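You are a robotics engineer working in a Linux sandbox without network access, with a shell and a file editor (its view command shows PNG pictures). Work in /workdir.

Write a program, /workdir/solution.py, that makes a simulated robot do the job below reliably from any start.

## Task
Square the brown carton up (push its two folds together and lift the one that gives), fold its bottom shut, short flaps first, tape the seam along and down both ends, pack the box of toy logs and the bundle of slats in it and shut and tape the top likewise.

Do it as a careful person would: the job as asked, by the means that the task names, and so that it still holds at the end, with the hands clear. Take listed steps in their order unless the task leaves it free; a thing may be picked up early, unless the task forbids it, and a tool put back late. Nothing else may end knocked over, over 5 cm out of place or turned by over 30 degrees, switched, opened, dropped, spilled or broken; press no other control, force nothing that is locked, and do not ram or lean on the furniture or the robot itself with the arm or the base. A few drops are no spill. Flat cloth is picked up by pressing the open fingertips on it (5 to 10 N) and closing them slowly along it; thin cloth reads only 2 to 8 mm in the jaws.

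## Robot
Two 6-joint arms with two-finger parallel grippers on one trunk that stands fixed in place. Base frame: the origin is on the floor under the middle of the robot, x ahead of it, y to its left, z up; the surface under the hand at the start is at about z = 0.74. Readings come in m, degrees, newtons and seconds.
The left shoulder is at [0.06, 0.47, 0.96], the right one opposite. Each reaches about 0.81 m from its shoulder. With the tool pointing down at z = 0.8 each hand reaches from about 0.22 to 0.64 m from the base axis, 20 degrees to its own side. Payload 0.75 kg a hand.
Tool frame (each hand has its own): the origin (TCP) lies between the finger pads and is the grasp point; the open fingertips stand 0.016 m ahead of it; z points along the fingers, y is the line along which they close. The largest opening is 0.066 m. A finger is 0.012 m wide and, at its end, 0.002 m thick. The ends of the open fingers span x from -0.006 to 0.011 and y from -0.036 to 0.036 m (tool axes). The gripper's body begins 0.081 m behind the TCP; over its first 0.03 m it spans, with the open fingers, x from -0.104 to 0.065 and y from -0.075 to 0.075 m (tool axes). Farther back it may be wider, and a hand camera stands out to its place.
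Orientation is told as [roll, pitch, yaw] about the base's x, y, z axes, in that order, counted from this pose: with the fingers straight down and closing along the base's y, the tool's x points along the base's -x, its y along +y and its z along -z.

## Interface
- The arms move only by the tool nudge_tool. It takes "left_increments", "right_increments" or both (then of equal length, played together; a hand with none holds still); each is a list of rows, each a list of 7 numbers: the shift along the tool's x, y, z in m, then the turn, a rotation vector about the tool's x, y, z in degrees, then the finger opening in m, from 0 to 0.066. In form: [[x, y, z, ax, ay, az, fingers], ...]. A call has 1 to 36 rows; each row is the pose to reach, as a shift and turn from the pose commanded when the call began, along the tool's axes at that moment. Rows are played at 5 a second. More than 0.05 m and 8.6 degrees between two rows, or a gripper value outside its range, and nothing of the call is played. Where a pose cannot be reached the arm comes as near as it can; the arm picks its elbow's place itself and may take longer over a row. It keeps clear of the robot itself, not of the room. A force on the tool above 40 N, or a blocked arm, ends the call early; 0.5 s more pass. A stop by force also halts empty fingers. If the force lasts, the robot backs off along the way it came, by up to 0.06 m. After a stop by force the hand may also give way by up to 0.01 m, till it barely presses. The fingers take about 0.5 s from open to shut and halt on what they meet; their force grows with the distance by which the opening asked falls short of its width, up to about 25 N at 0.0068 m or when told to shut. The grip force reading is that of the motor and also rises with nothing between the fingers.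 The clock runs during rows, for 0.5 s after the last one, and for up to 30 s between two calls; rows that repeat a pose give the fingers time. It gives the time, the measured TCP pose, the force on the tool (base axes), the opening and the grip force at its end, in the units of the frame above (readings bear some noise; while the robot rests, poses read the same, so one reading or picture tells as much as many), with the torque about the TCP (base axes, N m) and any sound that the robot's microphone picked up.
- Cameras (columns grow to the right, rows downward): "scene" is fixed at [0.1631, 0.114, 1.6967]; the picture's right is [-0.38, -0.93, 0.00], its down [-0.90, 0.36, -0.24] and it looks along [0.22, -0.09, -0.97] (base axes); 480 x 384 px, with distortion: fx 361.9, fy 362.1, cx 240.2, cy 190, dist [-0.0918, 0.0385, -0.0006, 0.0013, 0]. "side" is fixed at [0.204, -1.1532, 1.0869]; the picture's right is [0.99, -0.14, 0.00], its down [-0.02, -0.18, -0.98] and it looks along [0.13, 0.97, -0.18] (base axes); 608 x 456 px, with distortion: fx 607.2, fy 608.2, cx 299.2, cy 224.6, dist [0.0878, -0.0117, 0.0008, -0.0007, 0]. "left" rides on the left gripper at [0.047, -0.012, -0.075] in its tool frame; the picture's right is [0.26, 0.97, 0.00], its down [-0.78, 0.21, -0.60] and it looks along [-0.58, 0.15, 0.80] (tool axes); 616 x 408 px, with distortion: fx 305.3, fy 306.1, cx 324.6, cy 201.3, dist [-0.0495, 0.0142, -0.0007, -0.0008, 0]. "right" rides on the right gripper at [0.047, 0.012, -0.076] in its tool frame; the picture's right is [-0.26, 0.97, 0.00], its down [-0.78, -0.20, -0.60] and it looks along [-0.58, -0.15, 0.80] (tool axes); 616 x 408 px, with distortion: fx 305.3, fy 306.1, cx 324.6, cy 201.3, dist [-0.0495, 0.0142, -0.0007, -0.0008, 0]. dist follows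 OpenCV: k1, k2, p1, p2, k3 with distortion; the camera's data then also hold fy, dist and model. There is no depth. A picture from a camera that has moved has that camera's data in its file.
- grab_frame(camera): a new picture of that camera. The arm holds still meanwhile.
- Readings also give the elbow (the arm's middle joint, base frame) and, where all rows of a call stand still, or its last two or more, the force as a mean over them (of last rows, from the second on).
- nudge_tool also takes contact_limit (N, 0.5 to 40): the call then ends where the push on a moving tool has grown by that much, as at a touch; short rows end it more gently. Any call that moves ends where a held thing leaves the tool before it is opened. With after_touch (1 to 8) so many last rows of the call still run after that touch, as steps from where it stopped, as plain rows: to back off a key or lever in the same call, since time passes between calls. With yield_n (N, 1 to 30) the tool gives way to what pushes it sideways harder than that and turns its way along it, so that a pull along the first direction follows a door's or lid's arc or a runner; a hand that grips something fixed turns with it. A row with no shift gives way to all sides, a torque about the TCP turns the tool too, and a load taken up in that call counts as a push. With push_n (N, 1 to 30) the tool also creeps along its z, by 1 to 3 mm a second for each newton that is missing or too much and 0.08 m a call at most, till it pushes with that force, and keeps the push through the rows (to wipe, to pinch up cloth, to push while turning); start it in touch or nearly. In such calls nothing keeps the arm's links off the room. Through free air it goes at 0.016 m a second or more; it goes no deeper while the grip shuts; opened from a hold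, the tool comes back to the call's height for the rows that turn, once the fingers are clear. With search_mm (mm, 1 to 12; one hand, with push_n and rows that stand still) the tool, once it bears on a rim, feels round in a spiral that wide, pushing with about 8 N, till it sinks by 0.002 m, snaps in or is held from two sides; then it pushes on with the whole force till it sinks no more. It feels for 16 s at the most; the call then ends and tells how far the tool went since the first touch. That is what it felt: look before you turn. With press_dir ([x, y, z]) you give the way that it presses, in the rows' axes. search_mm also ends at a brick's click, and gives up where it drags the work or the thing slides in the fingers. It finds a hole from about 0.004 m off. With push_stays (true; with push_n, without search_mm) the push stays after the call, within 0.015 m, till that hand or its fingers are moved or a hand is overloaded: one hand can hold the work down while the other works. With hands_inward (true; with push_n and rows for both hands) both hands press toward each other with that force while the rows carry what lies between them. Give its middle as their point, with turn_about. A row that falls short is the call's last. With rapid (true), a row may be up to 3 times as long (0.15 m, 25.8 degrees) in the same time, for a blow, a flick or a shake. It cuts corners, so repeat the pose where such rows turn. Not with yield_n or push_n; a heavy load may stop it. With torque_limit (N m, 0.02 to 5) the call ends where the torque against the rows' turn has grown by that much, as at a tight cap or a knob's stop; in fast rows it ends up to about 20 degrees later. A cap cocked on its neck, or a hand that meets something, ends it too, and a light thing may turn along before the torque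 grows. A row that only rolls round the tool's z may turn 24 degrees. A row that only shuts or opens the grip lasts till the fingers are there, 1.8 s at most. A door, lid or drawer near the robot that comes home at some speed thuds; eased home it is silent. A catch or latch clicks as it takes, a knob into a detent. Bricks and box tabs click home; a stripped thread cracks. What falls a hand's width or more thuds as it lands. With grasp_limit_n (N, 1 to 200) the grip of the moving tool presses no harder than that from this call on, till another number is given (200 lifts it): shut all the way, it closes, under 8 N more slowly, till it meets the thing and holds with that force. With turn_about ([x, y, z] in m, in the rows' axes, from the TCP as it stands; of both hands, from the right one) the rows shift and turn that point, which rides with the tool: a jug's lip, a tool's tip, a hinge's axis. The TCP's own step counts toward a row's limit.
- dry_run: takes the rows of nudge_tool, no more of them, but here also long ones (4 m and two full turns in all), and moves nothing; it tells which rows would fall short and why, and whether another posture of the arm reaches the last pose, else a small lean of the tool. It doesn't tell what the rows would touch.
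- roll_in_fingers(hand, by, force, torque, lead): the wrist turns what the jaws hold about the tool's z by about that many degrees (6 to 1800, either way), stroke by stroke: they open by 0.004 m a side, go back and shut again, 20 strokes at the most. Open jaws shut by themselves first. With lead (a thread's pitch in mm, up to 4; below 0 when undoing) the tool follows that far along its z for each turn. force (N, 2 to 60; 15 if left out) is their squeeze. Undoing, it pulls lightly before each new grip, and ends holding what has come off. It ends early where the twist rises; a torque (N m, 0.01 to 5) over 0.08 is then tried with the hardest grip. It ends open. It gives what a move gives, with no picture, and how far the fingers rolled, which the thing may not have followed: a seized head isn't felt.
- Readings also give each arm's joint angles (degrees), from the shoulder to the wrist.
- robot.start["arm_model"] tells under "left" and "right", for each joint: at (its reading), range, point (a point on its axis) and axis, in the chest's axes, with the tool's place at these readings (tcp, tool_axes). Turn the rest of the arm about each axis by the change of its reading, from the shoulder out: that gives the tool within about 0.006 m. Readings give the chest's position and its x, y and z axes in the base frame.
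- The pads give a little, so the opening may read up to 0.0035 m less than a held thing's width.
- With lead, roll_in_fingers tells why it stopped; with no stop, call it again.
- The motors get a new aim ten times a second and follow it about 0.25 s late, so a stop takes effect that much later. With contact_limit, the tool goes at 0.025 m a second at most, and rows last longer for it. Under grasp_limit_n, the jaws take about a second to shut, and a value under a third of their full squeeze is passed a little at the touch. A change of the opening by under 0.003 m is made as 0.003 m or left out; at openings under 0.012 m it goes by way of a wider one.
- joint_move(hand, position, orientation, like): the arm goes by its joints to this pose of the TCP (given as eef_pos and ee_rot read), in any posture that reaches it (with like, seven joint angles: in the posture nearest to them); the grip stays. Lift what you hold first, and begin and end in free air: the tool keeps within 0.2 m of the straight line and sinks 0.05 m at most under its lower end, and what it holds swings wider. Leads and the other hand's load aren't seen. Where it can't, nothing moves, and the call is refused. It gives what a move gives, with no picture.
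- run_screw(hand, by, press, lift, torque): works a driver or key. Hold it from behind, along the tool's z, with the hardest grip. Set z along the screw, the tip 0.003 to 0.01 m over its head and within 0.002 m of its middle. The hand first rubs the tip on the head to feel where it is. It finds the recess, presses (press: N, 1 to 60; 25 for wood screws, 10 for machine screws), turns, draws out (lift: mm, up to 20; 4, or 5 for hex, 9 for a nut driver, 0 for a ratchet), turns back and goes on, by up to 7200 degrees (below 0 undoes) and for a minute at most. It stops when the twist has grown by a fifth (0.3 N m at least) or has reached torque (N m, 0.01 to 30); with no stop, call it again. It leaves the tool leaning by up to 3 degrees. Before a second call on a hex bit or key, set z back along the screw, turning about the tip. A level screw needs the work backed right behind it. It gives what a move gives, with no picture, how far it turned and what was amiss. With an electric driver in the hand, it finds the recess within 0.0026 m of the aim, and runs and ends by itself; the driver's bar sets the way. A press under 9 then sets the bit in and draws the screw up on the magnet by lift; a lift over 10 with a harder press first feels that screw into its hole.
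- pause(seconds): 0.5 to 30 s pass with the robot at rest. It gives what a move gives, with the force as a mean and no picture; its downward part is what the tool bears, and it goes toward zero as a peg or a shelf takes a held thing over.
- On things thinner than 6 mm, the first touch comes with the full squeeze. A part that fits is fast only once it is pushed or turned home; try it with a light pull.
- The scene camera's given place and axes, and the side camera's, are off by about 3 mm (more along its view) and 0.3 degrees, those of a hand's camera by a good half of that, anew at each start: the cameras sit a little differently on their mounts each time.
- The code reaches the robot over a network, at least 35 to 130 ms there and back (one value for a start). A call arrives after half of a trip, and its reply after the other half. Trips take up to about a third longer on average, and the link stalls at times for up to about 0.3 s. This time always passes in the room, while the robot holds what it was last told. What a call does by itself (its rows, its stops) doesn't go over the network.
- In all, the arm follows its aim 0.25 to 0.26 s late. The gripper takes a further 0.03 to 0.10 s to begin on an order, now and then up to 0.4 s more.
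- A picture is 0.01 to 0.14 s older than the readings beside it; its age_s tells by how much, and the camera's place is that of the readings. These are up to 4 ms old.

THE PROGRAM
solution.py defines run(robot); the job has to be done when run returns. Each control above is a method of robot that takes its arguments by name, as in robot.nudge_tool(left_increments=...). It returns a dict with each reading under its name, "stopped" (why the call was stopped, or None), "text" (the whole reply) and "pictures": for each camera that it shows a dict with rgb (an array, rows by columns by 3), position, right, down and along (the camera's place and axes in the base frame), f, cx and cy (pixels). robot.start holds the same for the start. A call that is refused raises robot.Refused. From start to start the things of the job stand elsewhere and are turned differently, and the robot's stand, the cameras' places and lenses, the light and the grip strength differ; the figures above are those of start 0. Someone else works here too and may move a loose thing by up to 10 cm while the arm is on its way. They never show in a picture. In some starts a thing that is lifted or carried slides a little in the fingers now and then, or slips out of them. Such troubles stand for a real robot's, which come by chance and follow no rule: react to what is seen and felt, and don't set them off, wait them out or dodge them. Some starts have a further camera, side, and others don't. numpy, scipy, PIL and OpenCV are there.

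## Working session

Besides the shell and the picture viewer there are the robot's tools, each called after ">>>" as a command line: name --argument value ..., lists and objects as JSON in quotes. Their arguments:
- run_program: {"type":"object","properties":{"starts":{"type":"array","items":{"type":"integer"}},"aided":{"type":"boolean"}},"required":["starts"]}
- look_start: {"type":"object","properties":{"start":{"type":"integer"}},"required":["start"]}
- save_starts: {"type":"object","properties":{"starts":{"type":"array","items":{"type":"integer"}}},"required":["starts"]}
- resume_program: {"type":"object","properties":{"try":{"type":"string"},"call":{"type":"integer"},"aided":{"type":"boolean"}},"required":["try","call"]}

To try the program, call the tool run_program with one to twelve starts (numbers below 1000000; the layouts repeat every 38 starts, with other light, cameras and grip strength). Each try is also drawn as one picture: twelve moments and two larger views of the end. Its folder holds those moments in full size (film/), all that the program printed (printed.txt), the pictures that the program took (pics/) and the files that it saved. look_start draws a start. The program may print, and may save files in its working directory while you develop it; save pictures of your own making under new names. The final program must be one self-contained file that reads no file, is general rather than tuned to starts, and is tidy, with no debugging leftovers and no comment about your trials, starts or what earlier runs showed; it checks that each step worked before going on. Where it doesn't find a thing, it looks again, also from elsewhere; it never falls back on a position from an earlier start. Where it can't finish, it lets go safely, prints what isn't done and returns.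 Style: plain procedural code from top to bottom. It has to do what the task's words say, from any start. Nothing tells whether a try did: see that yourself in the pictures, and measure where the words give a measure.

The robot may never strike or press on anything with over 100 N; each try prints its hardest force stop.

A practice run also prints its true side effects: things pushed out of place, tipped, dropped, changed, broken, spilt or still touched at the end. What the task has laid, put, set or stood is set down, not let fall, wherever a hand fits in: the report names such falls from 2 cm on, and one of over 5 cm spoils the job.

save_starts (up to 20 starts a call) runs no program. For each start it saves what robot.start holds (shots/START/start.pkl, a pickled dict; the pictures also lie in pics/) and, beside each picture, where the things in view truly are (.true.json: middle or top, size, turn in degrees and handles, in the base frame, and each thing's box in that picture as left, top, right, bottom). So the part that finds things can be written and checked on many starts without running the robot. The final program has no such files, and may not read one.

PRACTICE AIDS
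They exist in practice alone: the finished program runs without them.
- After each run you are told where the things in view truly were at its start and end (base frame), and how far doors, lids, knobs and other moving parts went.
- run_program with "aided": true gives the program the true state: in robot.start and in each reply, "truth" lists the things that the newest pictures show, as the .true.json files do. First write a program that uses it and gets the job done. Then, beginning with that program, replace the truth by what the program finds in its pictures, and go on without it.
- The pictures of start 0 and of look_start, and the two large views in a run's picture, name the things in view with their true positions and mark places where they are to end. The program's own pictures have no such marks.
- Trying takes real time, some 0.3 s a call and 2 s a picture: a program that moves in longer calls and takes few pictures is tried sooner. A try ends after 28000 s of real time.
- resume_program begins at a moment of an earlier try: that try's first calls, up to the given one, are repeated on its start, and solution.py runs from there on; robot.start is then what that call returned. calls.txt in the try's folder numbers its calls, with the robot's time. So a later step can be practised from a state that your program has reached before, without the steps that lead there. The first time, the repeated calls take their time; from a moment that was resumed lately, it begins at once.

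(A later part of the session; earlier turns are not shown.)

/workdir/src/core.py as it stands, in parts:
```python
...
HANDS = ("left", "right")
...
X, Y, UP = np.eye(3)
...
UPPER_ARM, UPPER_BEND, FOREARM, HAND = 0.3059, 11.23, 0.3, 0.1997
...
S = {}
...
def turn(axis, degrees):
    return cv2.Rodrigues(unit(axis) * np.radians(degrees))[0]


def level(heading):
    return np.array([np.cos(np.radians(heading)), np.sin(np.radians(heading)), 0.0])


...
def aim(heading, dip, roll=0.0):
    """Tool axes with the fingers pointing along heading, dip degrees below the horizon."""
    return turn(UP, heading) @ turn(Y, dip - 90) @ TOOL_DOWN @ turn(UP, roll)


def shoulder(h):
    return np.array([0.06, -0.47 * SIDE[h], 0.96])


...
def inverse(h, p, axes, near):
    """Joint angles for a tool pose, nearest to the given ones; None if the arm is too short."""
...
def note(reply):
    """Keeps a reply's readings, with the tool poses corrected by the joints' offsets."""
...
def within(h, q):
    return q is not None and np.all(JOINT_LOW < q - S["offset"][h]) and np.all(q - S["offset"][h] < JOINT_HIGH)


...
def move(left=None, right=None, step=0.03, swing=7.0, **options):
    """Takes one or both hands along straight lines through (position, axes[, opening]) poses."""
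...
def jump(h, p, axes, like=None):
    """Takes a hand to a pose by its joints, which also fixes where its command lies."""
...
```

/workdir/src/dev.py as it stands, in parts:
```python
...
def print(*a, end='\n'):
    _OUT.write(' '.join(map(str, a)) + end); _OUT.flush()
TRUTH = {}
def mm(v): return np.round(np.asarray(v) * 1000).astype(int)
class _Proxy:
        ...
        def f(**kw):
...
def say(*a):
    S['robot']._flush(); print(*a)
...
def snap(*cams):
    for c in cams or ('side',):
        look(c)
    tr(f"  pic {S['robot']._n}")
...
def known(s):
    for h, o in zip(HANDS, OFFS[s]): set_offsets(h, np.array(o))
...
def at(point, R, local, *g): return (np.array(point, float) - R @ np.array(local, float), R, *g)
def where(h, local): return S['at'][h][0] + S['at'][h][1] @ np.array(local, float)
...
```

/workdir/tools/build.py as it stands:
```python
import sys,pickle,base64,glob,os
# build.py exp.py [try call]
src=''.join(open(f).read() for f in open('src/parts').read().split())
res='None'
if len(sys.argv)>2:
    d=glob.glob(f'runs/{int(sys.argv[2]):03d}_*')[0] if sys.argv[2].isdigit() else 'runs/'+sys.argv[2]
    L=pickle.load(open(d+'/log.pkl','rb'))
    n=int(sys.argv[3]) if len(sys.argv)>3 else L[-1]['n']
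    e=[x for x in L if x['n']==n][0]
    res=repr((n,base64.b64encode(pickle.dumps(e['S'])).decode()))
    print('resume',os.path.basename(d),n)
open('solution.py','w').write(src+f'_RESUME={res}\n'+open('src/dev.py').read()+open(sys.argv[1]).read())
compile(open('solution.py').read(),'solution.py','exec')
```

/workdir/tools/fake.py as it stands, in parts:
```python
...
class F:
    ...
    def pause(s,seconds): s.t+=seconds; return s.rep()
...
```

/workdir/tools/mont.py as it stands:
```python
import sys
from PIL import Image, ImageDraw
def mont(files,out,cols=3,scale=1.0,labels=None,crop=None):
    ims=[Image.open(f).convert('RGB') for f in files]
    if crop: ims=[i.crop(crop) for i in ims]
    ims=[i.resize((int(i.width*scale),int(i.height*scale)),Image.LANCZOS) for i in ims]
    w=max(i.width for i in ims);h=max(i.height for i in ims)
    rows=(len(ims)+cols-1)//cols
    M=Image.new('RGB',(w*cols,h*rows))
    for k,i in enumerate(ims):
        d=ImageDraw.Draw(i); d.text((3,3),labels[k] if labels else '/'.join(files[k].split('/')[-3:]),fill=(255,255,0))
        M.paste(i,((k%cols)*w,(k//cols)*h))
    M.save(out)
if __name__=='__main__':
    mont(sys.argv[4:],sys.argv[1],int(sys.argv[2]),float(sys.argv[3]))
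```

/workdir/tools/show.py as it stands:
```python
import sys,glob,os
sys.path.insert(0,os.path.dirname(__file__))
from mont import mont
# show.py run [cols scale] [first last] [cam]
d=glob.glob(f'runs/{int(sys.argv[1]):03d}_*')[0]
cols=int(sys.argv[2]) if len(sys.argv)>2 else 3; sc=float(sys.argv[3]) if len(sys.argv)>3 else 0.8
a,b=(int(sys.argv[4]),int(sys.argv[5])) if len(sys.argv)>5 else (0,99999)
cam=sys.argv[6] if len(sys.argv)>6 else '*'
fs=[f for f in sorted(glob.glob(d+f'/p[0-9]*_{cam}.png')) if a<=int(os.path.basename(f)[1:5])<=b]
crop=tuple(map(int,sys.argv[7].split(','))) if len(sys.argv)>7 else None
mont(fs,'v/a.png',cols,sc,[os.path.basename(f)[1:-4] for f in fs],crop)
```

View /workdir/v/a.png

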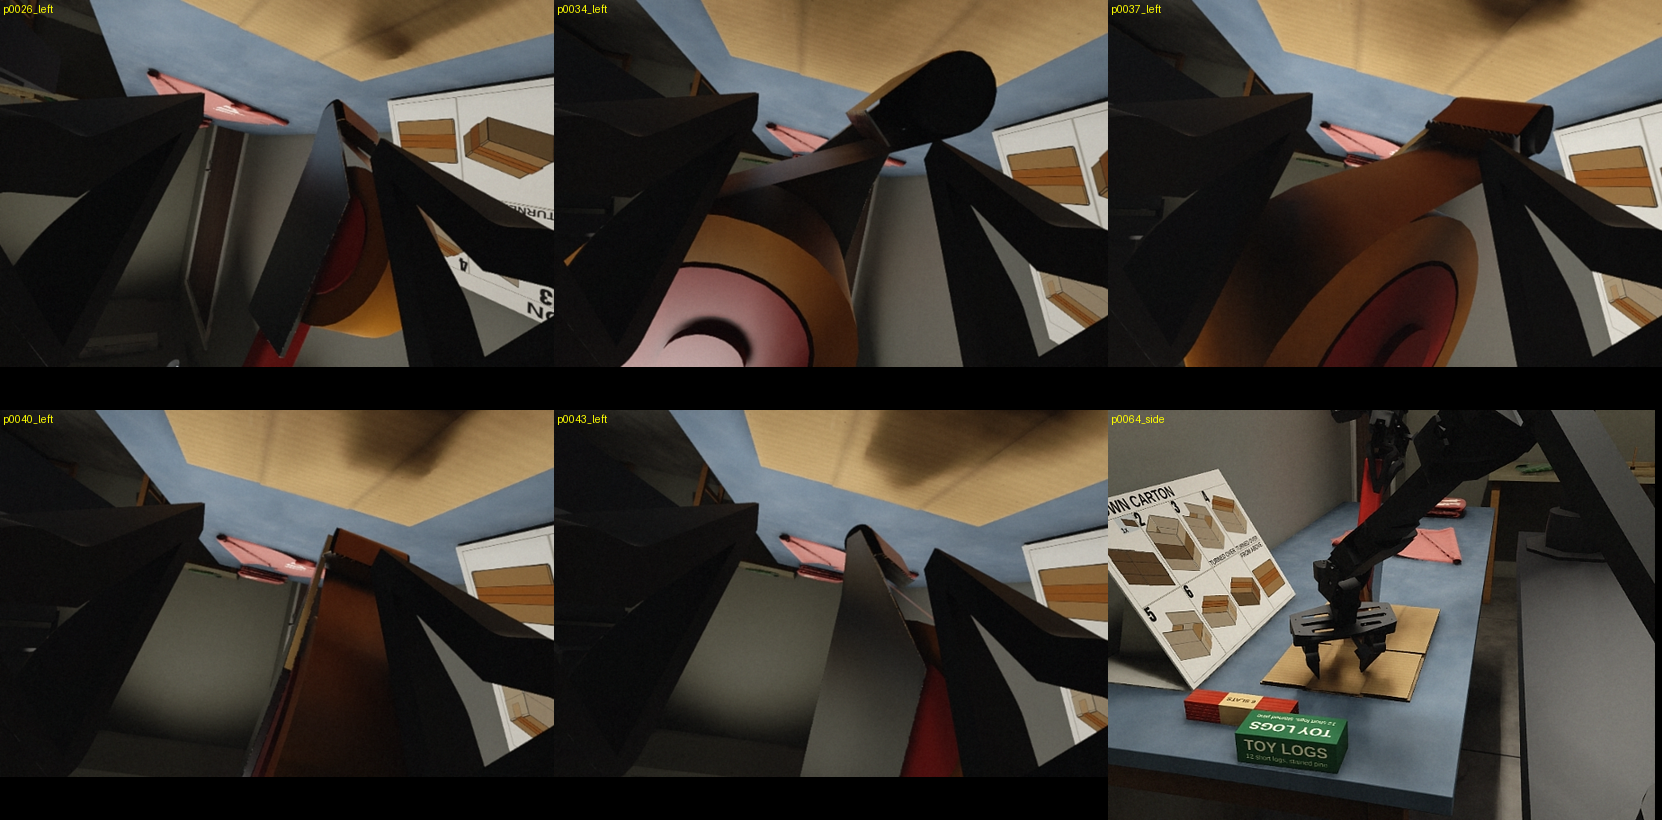

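```bash
cd /workdir; cut -c1-200 runs/013_start2/log.txt | tail -22; echo; cut -c1-200 runs/014_start2/log.txt | tail -30; cat exp/e10.py
```

```text
    [443  88 745] [ 440 -248  812]
  pic 18 Bb=0 Fb=0.3 Lb=0 Rb=-0 Bt=0 Ft=0 Lt=0 Bw=149.6 Lw=30.4 | carton [0.442, -0.017, 0.743] y-90.0 t1 | pe gun [0.456, -0.364, 0.769] y0.0 t0 
#19 t18 | l [442 85 758] e[5 7 -1] a0.7 F[2 5 6] w55.3 | r [438 -248 854] e[1 -5 -2] a0.5 F[8 -1 -1] w55.1
    [442  76 746] [ 438 -241  839]
  pic 20 Bb=0 Fb=0.3 Lb=0 Rb=-0 Bt=0 Ft=0 Lt=0 Bw=135.3 Lw=44.7 Rw=44.7 | carton [0.442, -0.03, 0.743] y-90.0 t1 | pe gun [0.456, -0.364, 0.769] y0.0 t0 
#21 t20 | l [441 74 758] e[4 6 -1] a0.5 F[2 3 3] w55.1 | r [438 -236 875] e[1 -4 0] a0.3 F[1 -2 -5] w55.1
    [441  62 747] [ 438 -228  861]
  pic 22 Bb=0 Fb=0.3 Lb=0 Rb=-0 Bt=0 Ft=0 Lt=0 Bw=121 Lw=59 Rw=59 | carton [0.441, -0.043, 0.744] y-90.0 t1 | pe gun [0.456, -0.364, 0.769] y0.0 t0 
#23 t21 | l [443 64 758] e[6 8 -1] a0.5 F[-9 15 8] w55.3 | r [440 -219 889] e[3 -3 6] a0.6 F[-2 -4 3] w55.3
    [443  52 747] [ 440 -210  875]
  pic 24 Bb=0 Fb=0.3 Lb=0 Rb=-0 Bt=0 Ft=0 Lt=0 Bw=107.6 Lw=72.4 Rw=72.4 | carton [0.443, -0.054, 0.745] y-90.0 t2 | pe gun [0.456, -0.364, 0.769] y0.0 t0 
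#25 t23 | l [445 52 757] e[8 11 -2] a0.7 F[-6 17 9] w55.1 | r [442 -199 896] e[5 0 15] a1.9 F[-3 -5 15] w55.1
    [446  40 747] [ 442 -189  884]
  pic 26 Bb=0 Fb=0.3 Lb=0 Rb=-0 Bt=0 Ft=0 Lt=0 Bw=92.8 Lw=87.3 Rw=87.3 | carton [0.446, -0.066, 0.745] y-90.0 t2 | pe gun [0.456, -0.364, 0.769] y0.0 t0 
#27 t25 | r [441 -251 881] e[4 -2 10] a1.4 F[8 -1 3] w55.1
    [444  37 747] [ 442 -241  869]
  pic 28 Bb=0 Fb=0.3 Lb=0 Rb=-0 Bt=0 Ft=0 Lt=0 Bw=114.6 Lw=65.4 Rw=65.4 | carton [0.444, -0.068, 0.745] y-90.0 t2 | pe gun [0.456, -0.364, 0.769] y0.0 t0 
#29 t28 | r [437 -299 852] e[0 0 1] a0.3 F[2 1 3] w55.1
    [437  29 748] [ 437 -289  840]
  pic 30 Bb=0 Fb=0.3 Lb=0 Rb=-0 Bt=0 Ft=0 Lt=0 Bw=136 Lw=44 Rw=44 | carton [0.438, -0.075, 0.744] y-90.0 t1 | pe gun [0.456, -0.364, 0.769] y0.0 t0 
#31 t34 | l [437 41 758] e[0 -1 -1] a0.4 F[-5 5 2] w55.1 | r [436 -300 851] e[-1 -1 -1] a0.4 F[1 0 3] w55.1
  pic 32 Bb=0 Fb=0.3 Lb=0 Rb=-0 Bt=0 Ft=0 Lt=0 Bw=136 Lw=44 Rw=44 | carton [0.438, -0.076, 0.745] y-90.0 t2 | pe gun [0.456, -0.364, 0.769] y0.0 t0 

#27 t43 | l [444 47 757] e[7 5 -1] a0.4 F[-2 8 4] w55.1 | r [442 -195 897] e[5 4 15] a2.2 F[-2 -2 15] w55.3
  pic 28 Bb=0 Fb=0.3 Lb=0 Rb=-0 Bt=0 Ft=0 Lt=0 Bw=89.1 Lw=90.9 Rw=90.9 | carton [0.445, -0.071, 0.745] y-89.0 t2 | pe gun [0.456, -0.364, 0.769] y0.0 t0 
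#29 t45 | r [440 -234 890] e[3 -1 7] a0.9 F[8 0 3] w55.1
    [443  33 748] [ 440 -224  877]
  pic 30 Bb=0 Fb=1.1 Lb=0 Rb=-0 Bt=0 Ft=0 Lt=0 Bw=105.3 Lw=74.7 Rw=74.7 | carton [0.444, -0.072, 0.746] y-89.0 t2 | pe gun [0.456, -0.364, 0.769] y0.0 t0 
#31 t46 | r [438 -266 879] e[1 0 4] a0.6 F[7 1 -2] w55.1
    [438  28 748] [ 438 -255  867]
  pic 32 Bb=0 Fb=1.1 Lb=0 Rb=-0 Bt=0 Ft=0 Lt=0 Bw=117.4 Lw=62.6 Rw=62.6 | carton [0.438, -0.077, 0.745] y-90.0 t2 | pe gun [0.456, -0.364, 0.769] y0.0 t0 
#33 t48 | r [438 -294 856] e[1 0 1] a0.2 F[2 0 4] w55.1
    [438  28 748] [ 438 -284  843]
  pic 34 Bb=0 Fb=1.1 Lb=0 Rb=-0 Bt=0 Ft=0 Lt=0 Bw=132.2 Lw=47.8 Rw=47.8 | carton [0.438, -0.077, 0.745] y-90.0 t2 | pe gun [0.456, -0.364, 0.769] y0.0 t0 
#35 t49 | r [438 -315 829] e[1 0 1] a0.2 F[2 0 3] w55.1
    [438  27 748] [ 438 -305  817]
  pic 36 Bb=0 Fb=1.1 Lb=0 Rb=-0 Bt=0 Ft=0 Lt=0 Bw=146 Lw=34 | carton [0.438, -0.077, 0.745] y-90.0 t2 | pe gun [0.456, -0.364, 0.769] y0.0 t0 
#37 t52 | r [437 -346 858] e[0 -1 0] a0.3 F[-2 1 -5] w55.1
    [438  27 748] [ 437 -336  846]
  pic 38 Bb=0 Fb=1.1 Lb=0 Rb=-0 Bt=0 Ft=0 Lt=0 Bw=146.1 Lw=33.9 | carton [0.438, -0.077, 0.744] y-90.0 t1 | pe gun [0.456, -0.364, 0.769] y0.0 t0 
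#39 t54 | l [437 61 778] e[0 -1 -1] a0.2 F[8 -6 -6] w55.1
  pic 40 Bb=0 Fb=1.1 Lb=0 Rb=-0 Bt=0 Ft=0 Lt=0 Bw=146 Lw=34 | carton [0.438, -0.077, 0.742] y-90.0 t0 | pe gun [0.456, -0.364, 0.769] y0.0 t0 
#41 t64 | l [436 62 780] e[-1 1 1] a0.2 F[4 -3 -4] w55.1 | r [440 -346 862] e[3 -1 4] a0.4 F[1 0 -4] w55.1
  pic 42 Bb=0 Fb=1.1 Lb=0 Rb=-0 Bt=0 Ft=0 Lt=0 Bw=146 Lw=34 | carton [0.438, -0.077, 0.742] y-90.0 t0 | pe gun [0.456, -0.364, 0.769] y0.0 t0 
T=(-0.001,0,0.016)
W=lambda: say('   ',mm(where('left',T)),mm(where('right',T)))
c=np.array([0.437,-0.01,0.74])
def sq(a,push):
    shift=np.interp(a,[2,20,90],[0,0.0,0.07]); dl=np.interp(a,[10,30,60,90],[72,62,48,41]); dr=np.interp(a,[20,90],[75,55])
    l=c+Y*(0.105-shift+0.004*np.sin(np.radians(a))-push/2)+UP*0.012*np.cos(np.radians(dl))
    rad=np.interp(a,[20,60,90],[0.14,0.135,0.125])
    r=c+Y*(-0.105-shift+push/2-0.004*np.sin(np.radians(a)))+UP*0.004+rad*np.array([0,-np.cos(np.radians(a)),np.sin(np.radians(a))])
    return dict(left=at(l,aim(-90,dl),T,0.055),right=at(r,aim(90,dr),T,0.055))
def up(g,z): return {h:(v[0]+UP*z,*v[1:]) for h,v in g.items()}

def free(a0):
    for a in np.arange(a0-15,0,-15):
        g=sq(a,-0.004); d=np.interp(a,[2,20,90],[0,0.0,0.07])-0.07
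        p=g['right'][0]+Y*d
        if p[2]<0.815: break
        move(right=(p,None),step=0.01); W(); snap('side')
def experiment():
    note(S['robot'].pause(seconds=20)); snap('side')
    free(90)
    move(right=(S['cmd']['right'][0]-Y*0.03+UP*0.03,None),step=0.005); W(); snap('side')
    move(left=(S['cmd']['left'][0]+Y*0.02+UP*0.02,None),step=0.005); snap('side')
    note(S['robot'].pause(seconds=10)); snap('side')
```

```bash
cd /workdir; cat > exp/e17.py <<'E'
T=(-0.001,0,0.016)
W=lambda: say('   ',mm(where('right',T)))
def experiment():
    move(left=(S['cmd']['left'][0]+Y*0.10+UP*0.15,None),step=0.02); snap('side')
    for top in (115,135,155):
        for a in np.arange(top-20,top+1,10):
            hy=TRUTH['brown carton']['centre'][1]-0.105
            r=np.array([0.439,hy,0.744])+0.130*np.array([0,-np.cos(np.radians(a)),np.sin(np.radians(a))])+0.008*np.array([0,-np.sin(np.radians(a)),-np.cos(np.radians(a))])
            if move(right=at(r,aim(90,np.interp(a,[90,130],[58,75])),T,0.055),step=0.005)['stopped']: return
            W(); snap('side')
        p=S['cmd']['right'][0]
        move(right=[(np.array([p[0],p[1]-0.01,0.93]),None)],step=0.006); snap('side')
        a=TRUTH['brown carton left wall']['now']
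        hy=TRUTH['brown carton']['centre'][1]-0.105
        r=np.array([0.439,hy,0.744])+0.138*np.array([0,-np.cos(np.radians(a)),np.sin(np.radians(a))])+0.008*np.array([0,-np.sin(np.radians(a)),-np.cos(np.radians(a))])
        move(right=[at(r-Y*0.03+UP*0.05,aim(90,58),T,0.055),at(r-Y*0.02,aim(90,58),T,0.055),at(r,aim(90,58),T,0.055)],step=0.01)
        rr=[]
        for b in np.arange(a,top-10,10):
            r=np.array([0.439,hy,0.744])+0.130*np.array([0,-np.cos(np.radians(b)),np.sin(np.radians(b))])+0.008*np.array([0,-np.sin(np.radians(b)),-np.cos(np.radians(b))])
            rr.append(at(r,aim(90,np.interp(b,[90,130],[58,75])),T,0.055))
        if top<150 and rr: move(right=rr,step=0.005); snap('side')
E
python3 tools/build.py exp/e17.py 13 26
```

```text
resume 013_start2 26
```

>>> resume_program --try "013_start2" --call 26 --aided true

```text
start 2: the program ran to its end; ended at 49 s after 17 calls; force stops 0; side effects: none; picture: runs/022_start2/film.png
truly, at the start (base frame, m): brown carton middle [0.437, -0.01, 0.742], turned -90.0 degrees; box of toy logs middle [0.446, 0.238, 0.761], turned 2.0 degrees; brown carton inside top [0.397, -0.01, 0.813], turned -90.0 degrees; bundle of slats middle [0.542, 0.18, 0.755], turned 0.0 degrees; brown carton front bottom flap middle [0.356, -0.01, 0.742], turned to 0.0 degrees (shut 90.0, open 0.0); brown carton left bottom flap middle [0.36, 0.025, 0.748], turned to 0.0 degrees (shut 90.0, open 0.0); brown carton back bottom flap middle [0.356, -0.15, 0.751], turned to 0.0 degrees (shut 90.0, open 0.0); brown carton left wall middle [0.437, 0.025, 0.748], turned to 2.0 degrees (shut 90.0, open 0.0); brown carton back wall middle [0.437, -0.15, 0.751], turned to 178.0 degrees (shut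 90.0, open 0.0); brown carton left top flap middle [0.514, 0.025, 0.748], turned to 0.0 degrees (shut 90.0, open 0.0); brown carton front top flap middle [0.518, -0.01, 0.742], turned to 0.0 degrees (shut 90.0, open 0.0); brown carton back top flap middle [0.518, -0.15, 0.751], turned to 0.0 degrees (shut 90.0, open 0.0); red tape gun middle [0.456, -0.364, 0.769], turned 0.0 degrees; carton leaflet middle [0.741, -0.08, 0.873], turned -90.0 degrees
truly, at the end (base frame, m): brown carton middle [0.448, 0.071, 0.742], turned -93.0 degrees; box of toy logs middle [0.446, 0.238, 0.761], turned 2.0 degrees; brown carton inside top [0.409, 0.073, 0.813], turned -93.0 degrees; bundle of slats middle [0.543, 0.188, 0.755], turned -4.0 degrees; brown carton back wall middle [0.443, -0.022, 0.85], turned to 131.6 degrees (shut 90.0, open 0.0); brown carton back bottom flap middle [0.362, -0.017, 0.85], turned to 0.0 degrees (shut 90.0, open 0.0); brown carton back top flap middle [0.524, -0.026, 0.85], turned to 0.0 degrees (shut 90.0, open 0.0); brown carton left wall middle [0.451, 0.131, 0.797], turned to 48.4 degrees (shut 90.0, open 0.0); brown carton right wall middle [0.44, -0.082, 0.795], turned to 48.4 degrees (shut 90.0, open 0.0); brown carton left bottom flap middle [0.374, 0.135, 0.797], turned to 0.0 degrees (shut 90.0, open 0.0); brown carton right bottom flap middle [0.363, -0.078, 0.795], turned to -0.0 degrees (shut 90.0, open 0.0); brown carton left top flap middle [0.529, 0.127, 0.797], turned to 0.1 degrees (shut 90.0, open 0.0); brown carton front bottom flap middle [0.367, 0.075, 0.742], turned to 0.3 degrees (shut 90.0, open 0.0); brown carton front top flap middle [0.529, 0.067, 0.742], turned to 0.0 degrees (shut 90.0, open 0.0); carton leaflet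 middle [0.741, -0.08, 0.873], turned -90.0 degrees; red tape gun middle [0.456, -0.364, 0.769], turned 0.0 degrees
truly, parts that move: brown carton front bottom flap turns from 90 (shut) to 0 (open) degrees: 0 at the start, 0 to 0.3 on the way, 0.3 at the end; brown carton left bottom flap turns from 90 (shut) to 0 (open) degrees: 0 at the start, 0 to 0 on the way, 0 at the end; brown carton back bottom flap turns from 90 (shut) to 0 (open) degrees: 0 at the start, 0 to 0 on the way, 0 at the end; brown carton left wall turns from 90 (shut) to 0 (open) degrees: 2 at the start, 2 to 114.7 on the way, 48.4 at the end; brown carton back wall turns from 90 (shut) to 0 (open) degrees: 178 at the start, 65.3 to 178 on the way, 131.6 at the end; brown carton left top flap turns from 90 (shut) to 0 (open) degrees: 0 at the start, 0 to 0.1 on the way, 0.1 at the end; brown carton front top flap turns from 90 (shut) to 0 (open) degrees: 0 at the start, 0 to 0 on the way, 0 at the end; brown carton back top flap turns from 90 (shut) to 0 (open) degrees: 0 at the start, 0 to 0 on the way, 0 at the end
```

```bash
cd /workdir; cut -c1-170 runs/022_start2/log.txt; python3 tools/show.py 22 5 0.5
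```

```text
#27 t25 | l [437 141 909] e[0 -1 0] a0.3 F[8 -4 -4] w55.1
  pic 28 Bb=0 Fb=0.3 Lb=0 Rb=-0 Bt=0 Ft=-0 Lt=0 Rt=-0 Bw=94.9 Lw=85.1 Rw=85.1 | carton [0.442, -0.063, 0.742] y-88.0 t0 | pe gun [0.456, -0.364, 0.769] y0.0 t0 
#29 t27 | r [442 -170 897] e[3 3 10] a1.5 F[-8 -4 8] w55.3
    [ 442 -161  884]
  pic 30 Bb=0 Fb=0.3 Lb=0 Rb=-0 Bt=0 Ft=-0 Lt=0 Rt=-0 Bw=84.3 Lw=95.7 Rw=95.7 | carton [0.442, -0.063, 0.742] y-88.0 t0 | pe gun [0.456, -0.364, 0.769] y0.0 t0 
#31 t29 | r [441 -148 895] e[2 2 9] a1.4 F[-8 -5 7] w55.1
    [ 441 -140  881]
  pic 32 Bb=0 Fb=0.3 Lb=0 Rb=-0 Bt=0 Ft=-0 Lt=0 Rt=-0 Bw=75.3 Lw=104.7 Rw=104.7 | carton [0.442, -0.063, 0.742] y-88.0 t0 | pe gun [0.456, -0.364, 0.769] y0.0 t0 
#33 t30 | r [440 -123 888] e[1 4 8] a1.1 F[-9 -5 5] w55.1
    [ 440 -116  873]
  pic 34 Bb=0 Fb=0.3 Lb=0 Rb=-0 Bt=0 Ft=-0 Lt=0 Rt=-0 Bw=65.3 Lw=114.7 Rw=114.7 | carton [0.442, -0.063, 0.742] y-88.0 t0 | pe gun [0.456, -0.364, 0.769] y0.0 t0 
#35 t33 | r [439 -138 930] e[0 -1 0] a0.2 F[0 1 -5] w55.1
  pic 36 Bb=0 Fb=0.3 Lb=0 Rb=-0 Bt=0 Ft=0 Lt=0 Rt=-0 Bw=123.5 Lw=56.5 Rw=56.5 | carton [0.444, -0.005, 0.742] y-90.0 t0 | pe gun [0.456, -0.364, 0.769] y0.0 t0 
#37 t37 | r [438 -203 867] e[-1 -1 0] a0.2 F[-9 -3 2] w55.1
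#38 t42 | r [439 -112 888] e[0 0 0] a0.3 F[-10 -7  0] w55.1
  pic 39 Bb=0 Fb=0.3 Lb=0 Rb=-0 Bt=0 Ft=0 Lt=0 Rt=-0 Bw=123.5 Lw=56.5 Rw=56.5 | carton [0.444, 0.045, 0.742] y-90.0 t0 | pe gun [0.456, -0.364, 0.769] y0.0 t0 
#40 t47 | r [439 -19 880] e[0 0 1] a0.1 F[-11 -11  0] w55.1
    [439 -12 866]
  pic 41 Bb=0 Fb=0.3 Lb=0 Rb=-0 Bt=0 Ft=0 Lt=0 Rt=-0 Bw=125.7 Lw=54.3 Rw=54.3 | carton [0.446, 0.057, 0.742] y-91.0 t0 
#42 t49 | r [438 13 871] e[-1 -1 1] a0.2 F[-13 -15 -1] w55.1
    [438  19 856]
  pic 43 Bb=0 Fb=0.3 Lb=0 Rb=-0 Bt=0 Ft=0 Lt=0.1 Rt=-0 Bw=131.6 Lw=48.4 Rw=48.4 | carton [0.448, 0.071, 0.742] y-93.0 t0 
Traceback (most recent call last):
  File "solution.py", line 289, in run
    experiment()
    ~~~~~~~~~~^^
  File "solution.py", line 326, in experiment
    if move(right=at(r,aim(90,np.interp(a,[90,130],[58,75])),T,0.055),step=0.005)['stopped']: return
       ~~~~^^^^^^^^^^^^^^^^^^^^^^^^^^^^^^^^^^^^^^^^^^^^^^^^^^^^^^^^^^^^^^^^^^^^^^
  File "solution.py", line 191, in move
    return play({h: plan_rows(h, poses[h]) for h in paths}, **options)
                    ~~~~~~~~~^^^^^^^^^^^^^
  File "solution.py", line 145, in plan_rows
    raise Unfinished(f"the {h} hand can't reach {np.round(p, 3)} {new}")
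<run_path>.Unfinished: the right hand can't reach [0.439 0.047 0.857] None
```

```bash
cd /workdir; cat > exp/e18.py <<'E'
T=(-0.001,0,0.016)
W=lambda: say('   ',mm(where('right',T)))
def arc(a,rad,hy=-0.168):
    r=np.array([0.439,hy,0.744])+rad*np.array([0,-np.cos(np.radians(a)),np.sin(np.radians(a))])+0.008*np.array([0,-np.sin(np.radians(a)),-np.cos(np.radians(a))])
    return at(r,aim(90,np.interp(a,[90,130],[58,75])),T,0.055)
def experiment():
    for a in (125,135,143,150):
        move(right=arc(a,0.131),step=0.005); W(); snap('side')
    for a in (130,110,100,90,80):
        move(right=[arc(a+5,0.134),arc(a,np.interp(a,[80,110],[0.145,0.134]))],step=0.005); W(); snap('side')
    move(right=(S['cmd']['right'][0]-Y*0.03+UP*0.03,None)); snap('side')
    note(S['robot'].pause(seconds=20)); snap('side')
E
python3 tools/build.py exp/e18.py 22 34
```

```text
resume 022_start2 34
```

>>> resume_program --try "022_start2" --call 34 --aided true

```text
start 2: the program ran to its end; ended at 70 s after 22 calls; force stops 0; side effects: none; picture: runs/023_start2/film.png
truly, at the start (base frame, m): brown carton middle [0.437, -0.01, 0.742], turned -90.0 degrees; box of toy logs middle [0.446, 0.238, 0.761], turned 2.0 degrees; brown carton inside top [0.397, -0.01, 0.813], turned -90.0 degrees; bundle of slats middle [0.542, 0.18, 0.755], turned 0.0 degrees; brown carton front bottom flap middle [0.356, -0.01, 0.742], turned to 0.0 degrees (shut 90.0, open 0.0); brown carton left bottom flap middle [0.36, 0.025, 0.748], turned to 0.0 degrees (shut 90.0, open 0.0); brown carton back bottom flap middle [0.356, -0.15, 0.751], turned to 0.0 degrees (shut 90.0, open 0.0); brown carton left wall middle [0.437, 0.025, 0.748], turned to 2.0 degrees (shut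 90.0, open 0.0); brown carton back wall middle [0.437, -0.15, 0.751], turned to 178.0 degrees (shut 90.0, open 0.0); brown carton left top flap middle [0.514, 0.025, 0.748], turned to 0.0 degrees (shut 90.0, open 0.0); brown carton front top flap middle [0.518, -0.01, 0.742], turned to 0.0 degrees (shut 90.0, open 0.0); brown carton back top flap middle [0.518, -0.15, 0.751], turned to 0.0 degrees (shut 90.0, open 0.0); red tape gun middle [0.456, -0.364, 0.769], turned 0.0 degrees; carton leaflet middle [0.741, -0.08, 0.873], turned -90.0 degrees
truly, at the end (base frame, m): brown carton middle [0.441, -0.063, 0.742], turned -88.0 degrees; box of toy logs middle [0.446, 0.238, 0.761], turned 2.0 degrees; bundle of slats middle [0.542, 0.18, 0.755], turned 0.0 degrees; brown carton right wall middle [0.445, -0.17, 0.814], turned to 89.3 degrees (shut 90.0, open 0.0); brown carton left wall middle [0.437, 0.043, 0.814], turned to 89.3 degrees (shut 90.0, open 0.0); brown carton right bottom flap middle [0.368, -0.173, 0.813], turned to -0.0 degrees (shut 90.0, open 0.0); brown carton right top flap middle [0.523, -0.167, 0.813], turned to -0.0 degrees (shut 90.0, open 0.0); brown carton left top flap middle [0.515, 0.046, 0.814], turned to 0.0 degrees (shut 90.0, open 0.0); brown carton left bottom flap middle [0.36, 0.04, 0.814], turned to 0.0 degrees (shut 90.0, open 0.0); brown carton back wall middle [0.441, -0.064, 0.885], turned to 90.7 degrees (shut 90.0, open 0.0); brown carton back bottom flap middle [0.36, -0.067, 0.885], turned to 0.0 degrees (shut 90.0, open 0.0); brown carton back top flap middle [0.523, -0.061, 0.885], turned to 0.0 degrees (shut 90.0, open 0.0); red tape gun middle [0.456, -0.364, 0.769], turned 0.0 degrees; brown carton front bottom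 flap middle [0.36, -0.066, 0.743], turned to 1.3 degrees (shut 90.0, open 0.0); brown carton front top flap middle [0.523, -0.06, 0.742], turned to 0.0 degrees (shut 90.0, open 0.0); carton leaflet middle [0.741, -0.08, 0.873], turned -90.0 degrees
truly, parts that move: brown carton front bottom flap turns from 90 (shut) to 0 (open) degrees: 0 at the start, 0 to 1.3 on the way, 1.3 at the end; brown carton left bottom flap turns from 90 (shut) to 0 (open) degrees: 0 at the start, 0 to 0 on the way, 0 at the end; brown carton back bottom flap turns from 90 (shut) to 0 (open) degrees: 0 at the start, 0 to 0 on the way, 0 at the end; brown carton left wall turns from 90 (shut) to 0 (open) degrees: 2 at the start, 2 to 135.1 on the way, 89.3 at the end; brown carton back wall turns from 90 (shut) to 0 (open) degrees: 178 at the start, 45 to 178 on the way, 90.7 at the end; brown carton left top flap turns from 90 (shut) to 0 (open) degrees: 0 at the start, 0 to 0 on the way, 0 at the end; brown carton front top flap turns from 90 (shut) to 0 (open) degrees: 0 at the start, 0 to 0 on the way, 0 at the end; brown carton back top flap turns from 90 (shut) to 0 (open) degrees: 0 at the start, 0 to 0 on the way, 0 at the end
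```

```bash
cd /workdir; cut -c1-135 runs/023_start2/log.txt; python3 tools/show.py 23 4 0.5
```

```text
#35 t32 | r [439 -102 877] e[0 3 6] a0.8 F[-9 -6 4] w55.1
    [440 -96 862]
  pic 36 Bb=0 Fb=0.3 Lb=0 Rb=-0 Bt=0 Ft=-0 Lt=0 Rt=-0 Bw=55.9 Lw=124.1 Rw=124.1 | carton [0.442, -0.063, 0.742] y-88.0 t0 | pe gun [0.4
#37 t34 | r [438 -84 861] e[-1 2 4] a0.6 F[-10 -6  2] w55.1
    [438 -79 846]
  pic 38 Bb=0 Fb=0.3 Lb=0 Rb=-0 Bt=0 Ft=0 Lt=0 Rt=-0 Bw=45.3 Lw=134.7 Rw=134.7 | carton [0.441, -0.066, 0.742] y-88.0 t0 | pe gun [0.45
#39 t35 | r [444 -73 861] e[5 0 16] a1.6 F[-9 -13 15] w55.6
    [444 -68 846]
  pic 40 Bb=0 Fb=0.3 Lb=0 Rb=-0 Bt=0 Ft=0 Lt=0 Rt=-0 Bw=45 Lw=135 Rw=135 | carton [0.447, -0.055, 0.742] y-88.0 t0 | pe gun [0.456, -0.
#41 t37 | r [448 -62 861] e[9 2 30] a3.0 F[-11 -15 21] w55.6
    [448 -56 846]
  pic 42 Bb=0 Fb=0.3 Lb=0 Rb=-0 Bt=0 Ft=0 Lt=0 Rt=-0 Bw=45 Lw=135.1 Rw=135.1 | carton [0.451, -0.044, 0.742] y-88.0 t0 | pe gun [0.456,
#43 t40 | r [439 -93 867] e[0 0 0] a0.1 F[10 8 -2] w55.1
    [439 -88 852]
  pic 44 Bb=0 Fb=1.3 Lb=0 Rb=-0 Bt=0 Ft=0 Lt=0 Rt=-0 Bw=49.7 Lw=130.3 Rw=130.3 | carton [0.442, -0.063, 0.742] y-88.0 t0 | pe gun [0.45
#45 t42 | r [440 -137 886] e[1 0 -1] a0.3 F[10 6 -1] w55.1
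    [ 440 -130  871]
  pic 46 Bb=0 Fb=1.3 Lb=0 Rb=-0 Bt=0 Ft=0 Lt=0 Rt=-0 Bw=69.3 Lw=110.7 Rw=110.7 | carton [0.441, -0.063, 0.742] y-88.0 t0 | pe gun [0.45
#47 t44 | r [440 -161 895] e[1 0 0] a0.1 F[9 6 -1] w55.1
    [ 440 -152  881]
  pic 48 Bb=0 Fb=1.3 Lb=0 Rb=-0 Bt=0 Ft=0 Lt=0 Rt=-0 Bw=79.5 Lw=100.5 Rw=100.5 | carton [0.441, -0.063, 0.742] y-88.0 t0 | pe gun [0.45
#49 t46 | r [438 -186 898] e[-1 -1 0] a0.2 F[10 5 -2] w55.1
    [ 438 -177  885]
  pic 50 Bb=0 Fb=1.3 Lb=0 Rb=-0 Bt=0 Ft=0 Lt=0 Rt=-0 Bw=90.4 Lw=89.6 Rw=89.6 | carton [0.441, -0.063, 0.742] y-88.0 t0 | pe gun [0.456,
#51 t48 | r [439 -210 897] e[0 0 -2] a0.2 F[10 5 -3] w55.1
    [ 439 -201  884]
  pic 52 Bb=0 Fb=1.3 Lb=0 Rb=-0 Bt=0 Ft=0 Lt=0 Rt=-0 Bw=90.7 Lw=89.3 Rw=89.3 | carton [0.441, -0.063, 0.742] y-88.0 t0 | pe gun [0.456,
#53 t49 | r [438 -240 927] e[-1 0 -2] a0.2 F[9 3 -2] w55.1
  pic 54 Bb=0 Fb=1.3 Lb=0 Rb=-0 Bt=0 Ft=0 Lt=0 Rt=-0 Bw=90.7 Lw=89.3 Rw=89.3 | carton [0.441, -0.063, 0.742] y-88.0 t0 | pe gun [0.456,
#55 t70 | l [436 142 914] e[-1 1 6] a0.4 F[2 0 -1] w55.1 | r [437 -242 929] e[-2 -2 0] a0.3 F[4 1 -2] w55.1
  pic 56 Bb=0 Fb=1.3 Lb=0 Rb=-0 Bt=0 Ft=0 Lt=0 Rt=-0 Bw=90.7 Lw=89.3 Rw=89.3 | carton [0.441, -0.063, 0.742] y-88.0 t0 | pe gun [0.456,
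```

```bash
cd /workdir; cat > tools/reach1.py <<'E'
exec(open('src/core.py').read())
S['offset']={h:np.zeros(6) for h in HANDS}
ROLLER=np.array([0.2325,-0.0345,0]); hd=np.array([-7,4,20])*1e-3
def GG(pitch,yaw=-3): return turn(Y,-pitch)@turn(X,-yaw)@np.array([[0,0,-1.],[0,1,0],[1,0,0]])
def gunpose(roller,lean,hd,G,travel=-90):
    Gw=turn(UP,travel+90)@turn(X,lean)@np.array([[0,0,1.],[0,1,0],[-1,0,0]])
    R=Gw@G.T
    return (np.array(roller)-R@(hd+G@ROLLER),R)
G=GG(-7.5)
for th in (-70,-90,-110,-135,-160,180):
    print('travel',th)
    t=level(th)
    for cx in (0.33,0.37,0.41,0.45):
        o=''
        for cy in (-0.2,-0.15,-0.1,-0.05,0,0.05):
            C=np.array([cx,cy,0.901]); ds=[];bs=[];q=np.zeros(6); ok=True
            for s,z,L in ((-0.12,-0.045,10),(-0.12,0.012,10),(0,0.012,30),(0.12,0.012,50),(0.12,-0.045,55),(0.12,-0.045,25)):
                p,R=gunpose(C+t*s+UP*z,L,hd,G,th); ds.append(np.linalg.norm(p-HAND*R[:,2]-shoulder('right')))
                n=inverse('right',p,R,q)
                if n is not None: q=n; bs.append(q[4]); ok&=bool(within('right',q))
            o+=' %3d/%3d/%3d%s'%(max(ds)*1000,min(ds)*1000,max(bs) if bs else 0,' ' if ok else '!')
        print(cx,o)
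E
python3 tools/reach1.py
```

```text
travel -70
0.33  551/458/113  581/455/107  614/443/102  649/435/ 96  685/434/ 90  724/438/ 85 
0.37  568/488/114  597/489/108  629/479/103  663/472/ 97  699/471/ 92  737/474/ 90 
0.41  587/520/116  615/520/111  646/516/105  680/510/100  715/508/ 95  751/512/ 91 
0.45  608/552/121  636/553/114  666/553/109  698/547/104  732/546/ 99  768/549/ 99 
travel -90
0.33  568/355/106  598/328/107  631/308/100  667/294/ 83  703/289/ 73  742/292/ 70 
0.37  586/382/103  615/358/ 97  647/339/ 90  682/327/ 82  718/322/ 73  755/325/ 73 
0.41  605/412/115! 634/389/102  665/372/ 88  699/361/ 81  734/357/ 75  771/359/ 78 
0.45  627/443/100  655/422/ 94  685/406/ 88  718/396/ 81  752/392/ 80  788/395/ 84 
travel -110
0.33  583/248/111  613/217/105  646/195/ 93  681/185/ 71  718/187/ 65  756/202/ 67 
0.37  601/262/110  631/234/100  663/214/ 82  697/204/ 65  733/206/ 66  771/220/ 68 
0.41  622/282/ 96  651/256/ 86  682/237/ 75  715/228/ 66  750/230/ 67  787/243/ 70 
0.45  645/305/ 89  672/281/ 81  703/265/ 71  735/257/ 68  769/259/ 69  805/270/ 73 
travel -135
0.33  596/197/147! 626/192/122! 658/201/ 99! 692/220/ 85! 728/249/ 76! 766/283/ 78!
0.37  616/181/158! 645/177/125! 676/186/ 90! 710/207/ 74! 745/237/ 73! 782/273/ 78!
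0.41  639/174/132! 666/169/112! 697/179/ 67  729/201/ 69! 764/231/ 72! 800/268/ 78!
0.45  662/176/ 91  689/171/ 65  719/180/ 66  750/202/ 69  784/233/ 73  819/269/ 79!
travel -160
0.33  602/290/116! 630/317/107! 661/350/-88  694/386/-90  729/425/-92  766/466/105!
0.37  624/266/109! 651/295/102! 681/330/ 97! 713/368/ 94! 748/408/ 93! 783/451/108!
0.41  648/245/102! 674/277/ 95! 703/313/ 91! 734/353/ 88! 767/395/ 93! 802/439/-82 
0.45  673/230/ 93! 698/264/ 88! 726/302/ 84! 756/343/ 85! 789/386/ 93! 823/431/-77 
travel 180
0.33  601/405/118! 628/444/114! 657/485/-103! 689/528/-107! 723/571/-114! 759/616/  0 
0.37  624/387/110! 650/427/-97! 678/470/-100! 709/513/-104! 742/558/-109! 777/604/-117!
0.41  648/371/-91! 673/413/-94! 701/457/-97! 731/502/-101! 763/548/-105! 797/594/-111!
0.45  674/359/-88  698/403/-92  725/447/-95  754/493/-97! 785/540/-100! 818/587/-106!
```

```bash
cd /workdir; cat > exp/e19.py <<'E'
def experiment():
    known(2)
    first=True
    for u,dip,zt in ((0.04,90,0.7435),(0.0,90,0.7435),(0.045,55,0.745),(0.045,90,0.76)):
        snap('side'); t=TRUTH['red tape gun']; hp=np.array(t['handles'][0]); yaw=t['yaw']
        R=aim(yaw,dip); p=hp+level(yaw)*u; p[2]=zt; p=p-0.016*R[:,2]
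        if first: jump('right',p+UP*0.12,R); first=False
        move(right=[(p+UP*0.08,R),(p,R)],step=0.012)
        move(right=[(p,R,0.0)]*4)
        move(right=(p+UP*0.05,R),step=0.01); snap('side','right'); say(TRUTH['red tape gun']['handles'],mm(S['at']['right'][0]))
        move(right=(p,R),step=0.01)
        move(right=[(p,R,0.05)]*3+[(p+UP*0.06,R,0.05)])
E
python3 tools/build.py exp/e19.py && python3 tools/fake.py 2>&1 | tail -3
```

```text
KeyError: 'red tape gun'
```

>>> run_program --starts '[2]' --aided true

```text
start 2: the program ran to its end; ended at 41 s after 33 calls; force stops 0; side effects: none; picture: runs/024_start2/film.png
truly, at the start (base frame, m): brown carton middle [0.437, -0.01, 0.742], turned -90.0 degrees; box of toy logs middle [0.446, 0.238, 0.761], turned 2.0 degrees; brown carton inside top [0.397, -0.01, 0.813], turned -90.0 degrees; bundle of slats middle [0.542, 0.18, 0.755], turned 0.0 degrees; brown carton front bottom flap middle [0.356, -0.01, 0.742], turned to 0.0 degrees (shut 90.0, open 0.0); brown carton left bottom flap middle [0.36, 0.025, 0.748], turned to 0.0 degrees (shut 90.0, open 0.0); brown carton back bottom flap middle [0.356, -0.15, 0.751], turned to 0.0 degrees (shut 90.0, open 0.0); brown carton left wall middle [0.437, 0.025, 0.748], turned to 2.0 degrees (shut 90.0, open 0.0); brown carton back wall middle [0.437, -0.15, 0.751], turned to 178.0 degrees (shut 90.0, open 0.0); brown carton left top flap middle [0.514, 0.025, 0.748], turned to 0.0 degrees (shut 90.0, open 0.0); brown carton front top flap middle [0.518, -0.01, 0.742], turned to 0.0 degrees (shut 90.0, open 0.0); brown carton back top flap middle [0.518, -0.15, 0.751], turned to 0.0 degrees (shut 90.0, open 0.0); red tape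 gun middle [0.456, -0.364, 0.769], turned 0.0 degrees; carton leaflet middle [0.741, -0.08, 0.873], turned -90.0 degrees
truly, at the end (base frame, m): brown carton middle [0.437, -0.01, 0.742], turned -90.0 degrees; box of toy logs middle [0.446, 0.238, 0.761], turned 2.0 degrees; brown carton inside top [0.397, -0.01, 0.813], turned -90.0 degrees; bundle of slats middle [0.542, 0.18, 0.755], turned 0.0 degrees; red tape gun middle [0.458, -0.352, 0.769], turned 0.0 degrees; brown carton right wall middle [0.437, -0.185, 0.744], turned to 2.0 degrees (shut 90.0, open 0.0); brown carton back wall middle [0.437, -0.15, 0.751], turned to 178.0 degrees (shut 90.0, open 0.0); brown carton back bottom flap middle [0.356, -0.15, 0.751], turned to 0.0 degrees (shut 90.0, open 0.0); brown carton back top flap middle [0.518, -0.15, 0.751], turned to 0.0 degrees (shut 90.0, open 0.0); brown carton left bottom flap middle [0.36, 0.025, 0.748], turned to 0.0 degrees (shut 90.0, open 0.0); brown carton left wall middle [0.437, 0.025, 0.748], turned to 2.0 degrees (shut 90.0, open 0.0); brown carton front bottom flap middle [0.356, -0.01, 0.742], turned to 0.0 degrees (shut 90.0, open 0.0); brown carton front top flap middle [0.518, -0.01, 0.742], turned to 0.0 degrees (shut 90.0, open 0.0); brown carton left top flap middle [0.514, 0.025, 0.748], turned to 0.0 degrees (shut 90.0, open 0.0); carton leaflet middle [0.741, -0.08, 0.873], turned -90.0 degrees
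truly, parts that move: brown carton front bottom flap turns from 90 (shut) to 0 (open) degrees: 0 at the start, 0 to 0 on the way, 0 at the end; brown carton left bottom flap turns from 90 (shut) to 0 (open) degrees: 0 at the start, 0 to 0 on the way, 0 at the end; brown carton back bottom flap turns from 90 (shut) to 0 (open) degrees: 0 at the start, 0 to 0 on the way, 0 at the end; brown carton left wall turns from 90 (shut) to 0 (open) degrees: 2 at the start, 2 to 2 on the way, 2 at the end; brown carton back wall turns from 90 (shut) to 0 (open) degrees: 178 at the start, 178 to 178 on the way, 178 at the end; brown carton left top flap turns from 90 (shut) to 0 (open) degrees: 0 at the start, 0 to 0 on the way, 0 at the end; brown carton front top flap turns from 90 (shut) to 0 (open) degrees: 0 at the start, 0 to 0 on the way, 0 at the end; brown carton back top flap turns from 90 (shut) to 0 (open) degrees: 0 at the start, 0 to 0 on the way, 0 at the end
```

```bash
cd /workdir; sed 's/Bb=.*| pe gun/gun/' runs/024_start2/log.txt | cut -c1-135; python3 tools/show.py 24 4 0.6
```

```text
  pic 1 gun [0.456, -0.364, 0.769] y0.0 t0 
#2 t2 | r [403 -381 875] e[1 1 -4] a0.9 F[10 3 -1] w66.1
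#3 t5 | r [400 -381 760] e[-2 1 0] a0.4 F[3 0 3] w66.1
#4 t7 | r [399 -382 759] e[-3 0 -1] a0.2 F[0 0 6] w21.8
#5 t8 | r [399 -384 805] e[-3 -2 -4] a1.1 F[0 -1 -10] w21.8
  pic 7 gun [0.457, -0.363, 0.8] y0.0 t14 
[[0.366, -0.379, 0.823]] [ 399 -384  805]
#8 t10 | r [403 -382 761] e[1 0 1] a0.3 F[2 1 6] w21.8
#9 t12 | r [403 -383 817] e[1 -1 -2] a0.3 F[-1 0 -5] w49.9
  pic 10 gun [0.459, -0.363, 0.769] y0.0 t0 
#11 t15 | r [366 -378 761] e[0 1 1] a0.1 F[2 0 4] w49.9
#12 t16 | r [365 -379 760] e[-1 0 0] a0.2 F[0 0 5] w21.8
#13 t18 | r [364 -379 806] e[-2 0 -3] a0.6 F[-1 0 -9] w21.8
  pic 15 gun [0.459, -0.359, 0.795] y-1.0 t12 
[[0.367, -0.375, 0.815]] [ 364 -379  806]
#16 t20 | r [365 -378 761] e[-1 1 1] a0.3 F[2 0 8] w22.0
#17 t21 | r [365 -379 819] e[-1 0 0] a0.2 F[-2 -1 -5] w49.9
  pic 18 gun [0.459, -0.359, 0.769] y0.0 t0 
#19 t24 | r [401 -376 759] e[0 0 1] a0.2 F[-4 -2 6] w49.9
#20 t26 | r [402 -376 759] e[0 0 0] a0.4 F[-6 -2 3] w21.6
#21 t28 | r [396 -376 801] e[-5 0 -7] a1.5 F[2 4 -8] w21.6
  pic 23 gun [0.454, -0.355, 0.81] y1.0 t1 
[[0.361, -0.373, 0.812]] [ 396 -376  801]
#24 t29 | r [401 -375 759] e[-1 1 1] a0.4 F[-7 -3 8] w21.6
#25 t31 | r [405 -374 818] e[3 2 0] a0.5 F[0 1 -3] w49.7
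  pic 26 gun [0.459, -0.354, 0.769] y0.0 t0 
#27 t35 | r [410 -372 777] e[0 0 1] a0.2 F[2 0 2] w49.7
#28 t36 | r [410 -372 776] e[0 0 0] a0.2 F[2 2 8] w21.8
#29 t38 | r [407 -374 822] e[-3 -2 -4] a1.1 F[-1  0 -10] w21.8
  pic 31 gun [0.455, -0.353, 0.802] y0.0 t14 
[[0.364, -0.37, 0.824]] [ 407 -374  822]
#32 t40 | r [409 -372 777] e[-1 0 1] a0.2 F[1 1 4] w21.8
#33 t41 | r [411 -371 834] e[1 1 -2] a0.3 F[-1 -2 -4] w49.9
```

```bash
cd /workdir; python3 - <<'E'
import sys; sys.path.insert(0,'tools')
from mont import mont
fs=['runs/024_start2/p0023_right.png','runs/024_start2/p0022_side.png']
mont(fs,'v/a.png',2,1,[f[-14:-4] for f in fs],None)
E
```

```text
(no output)
```

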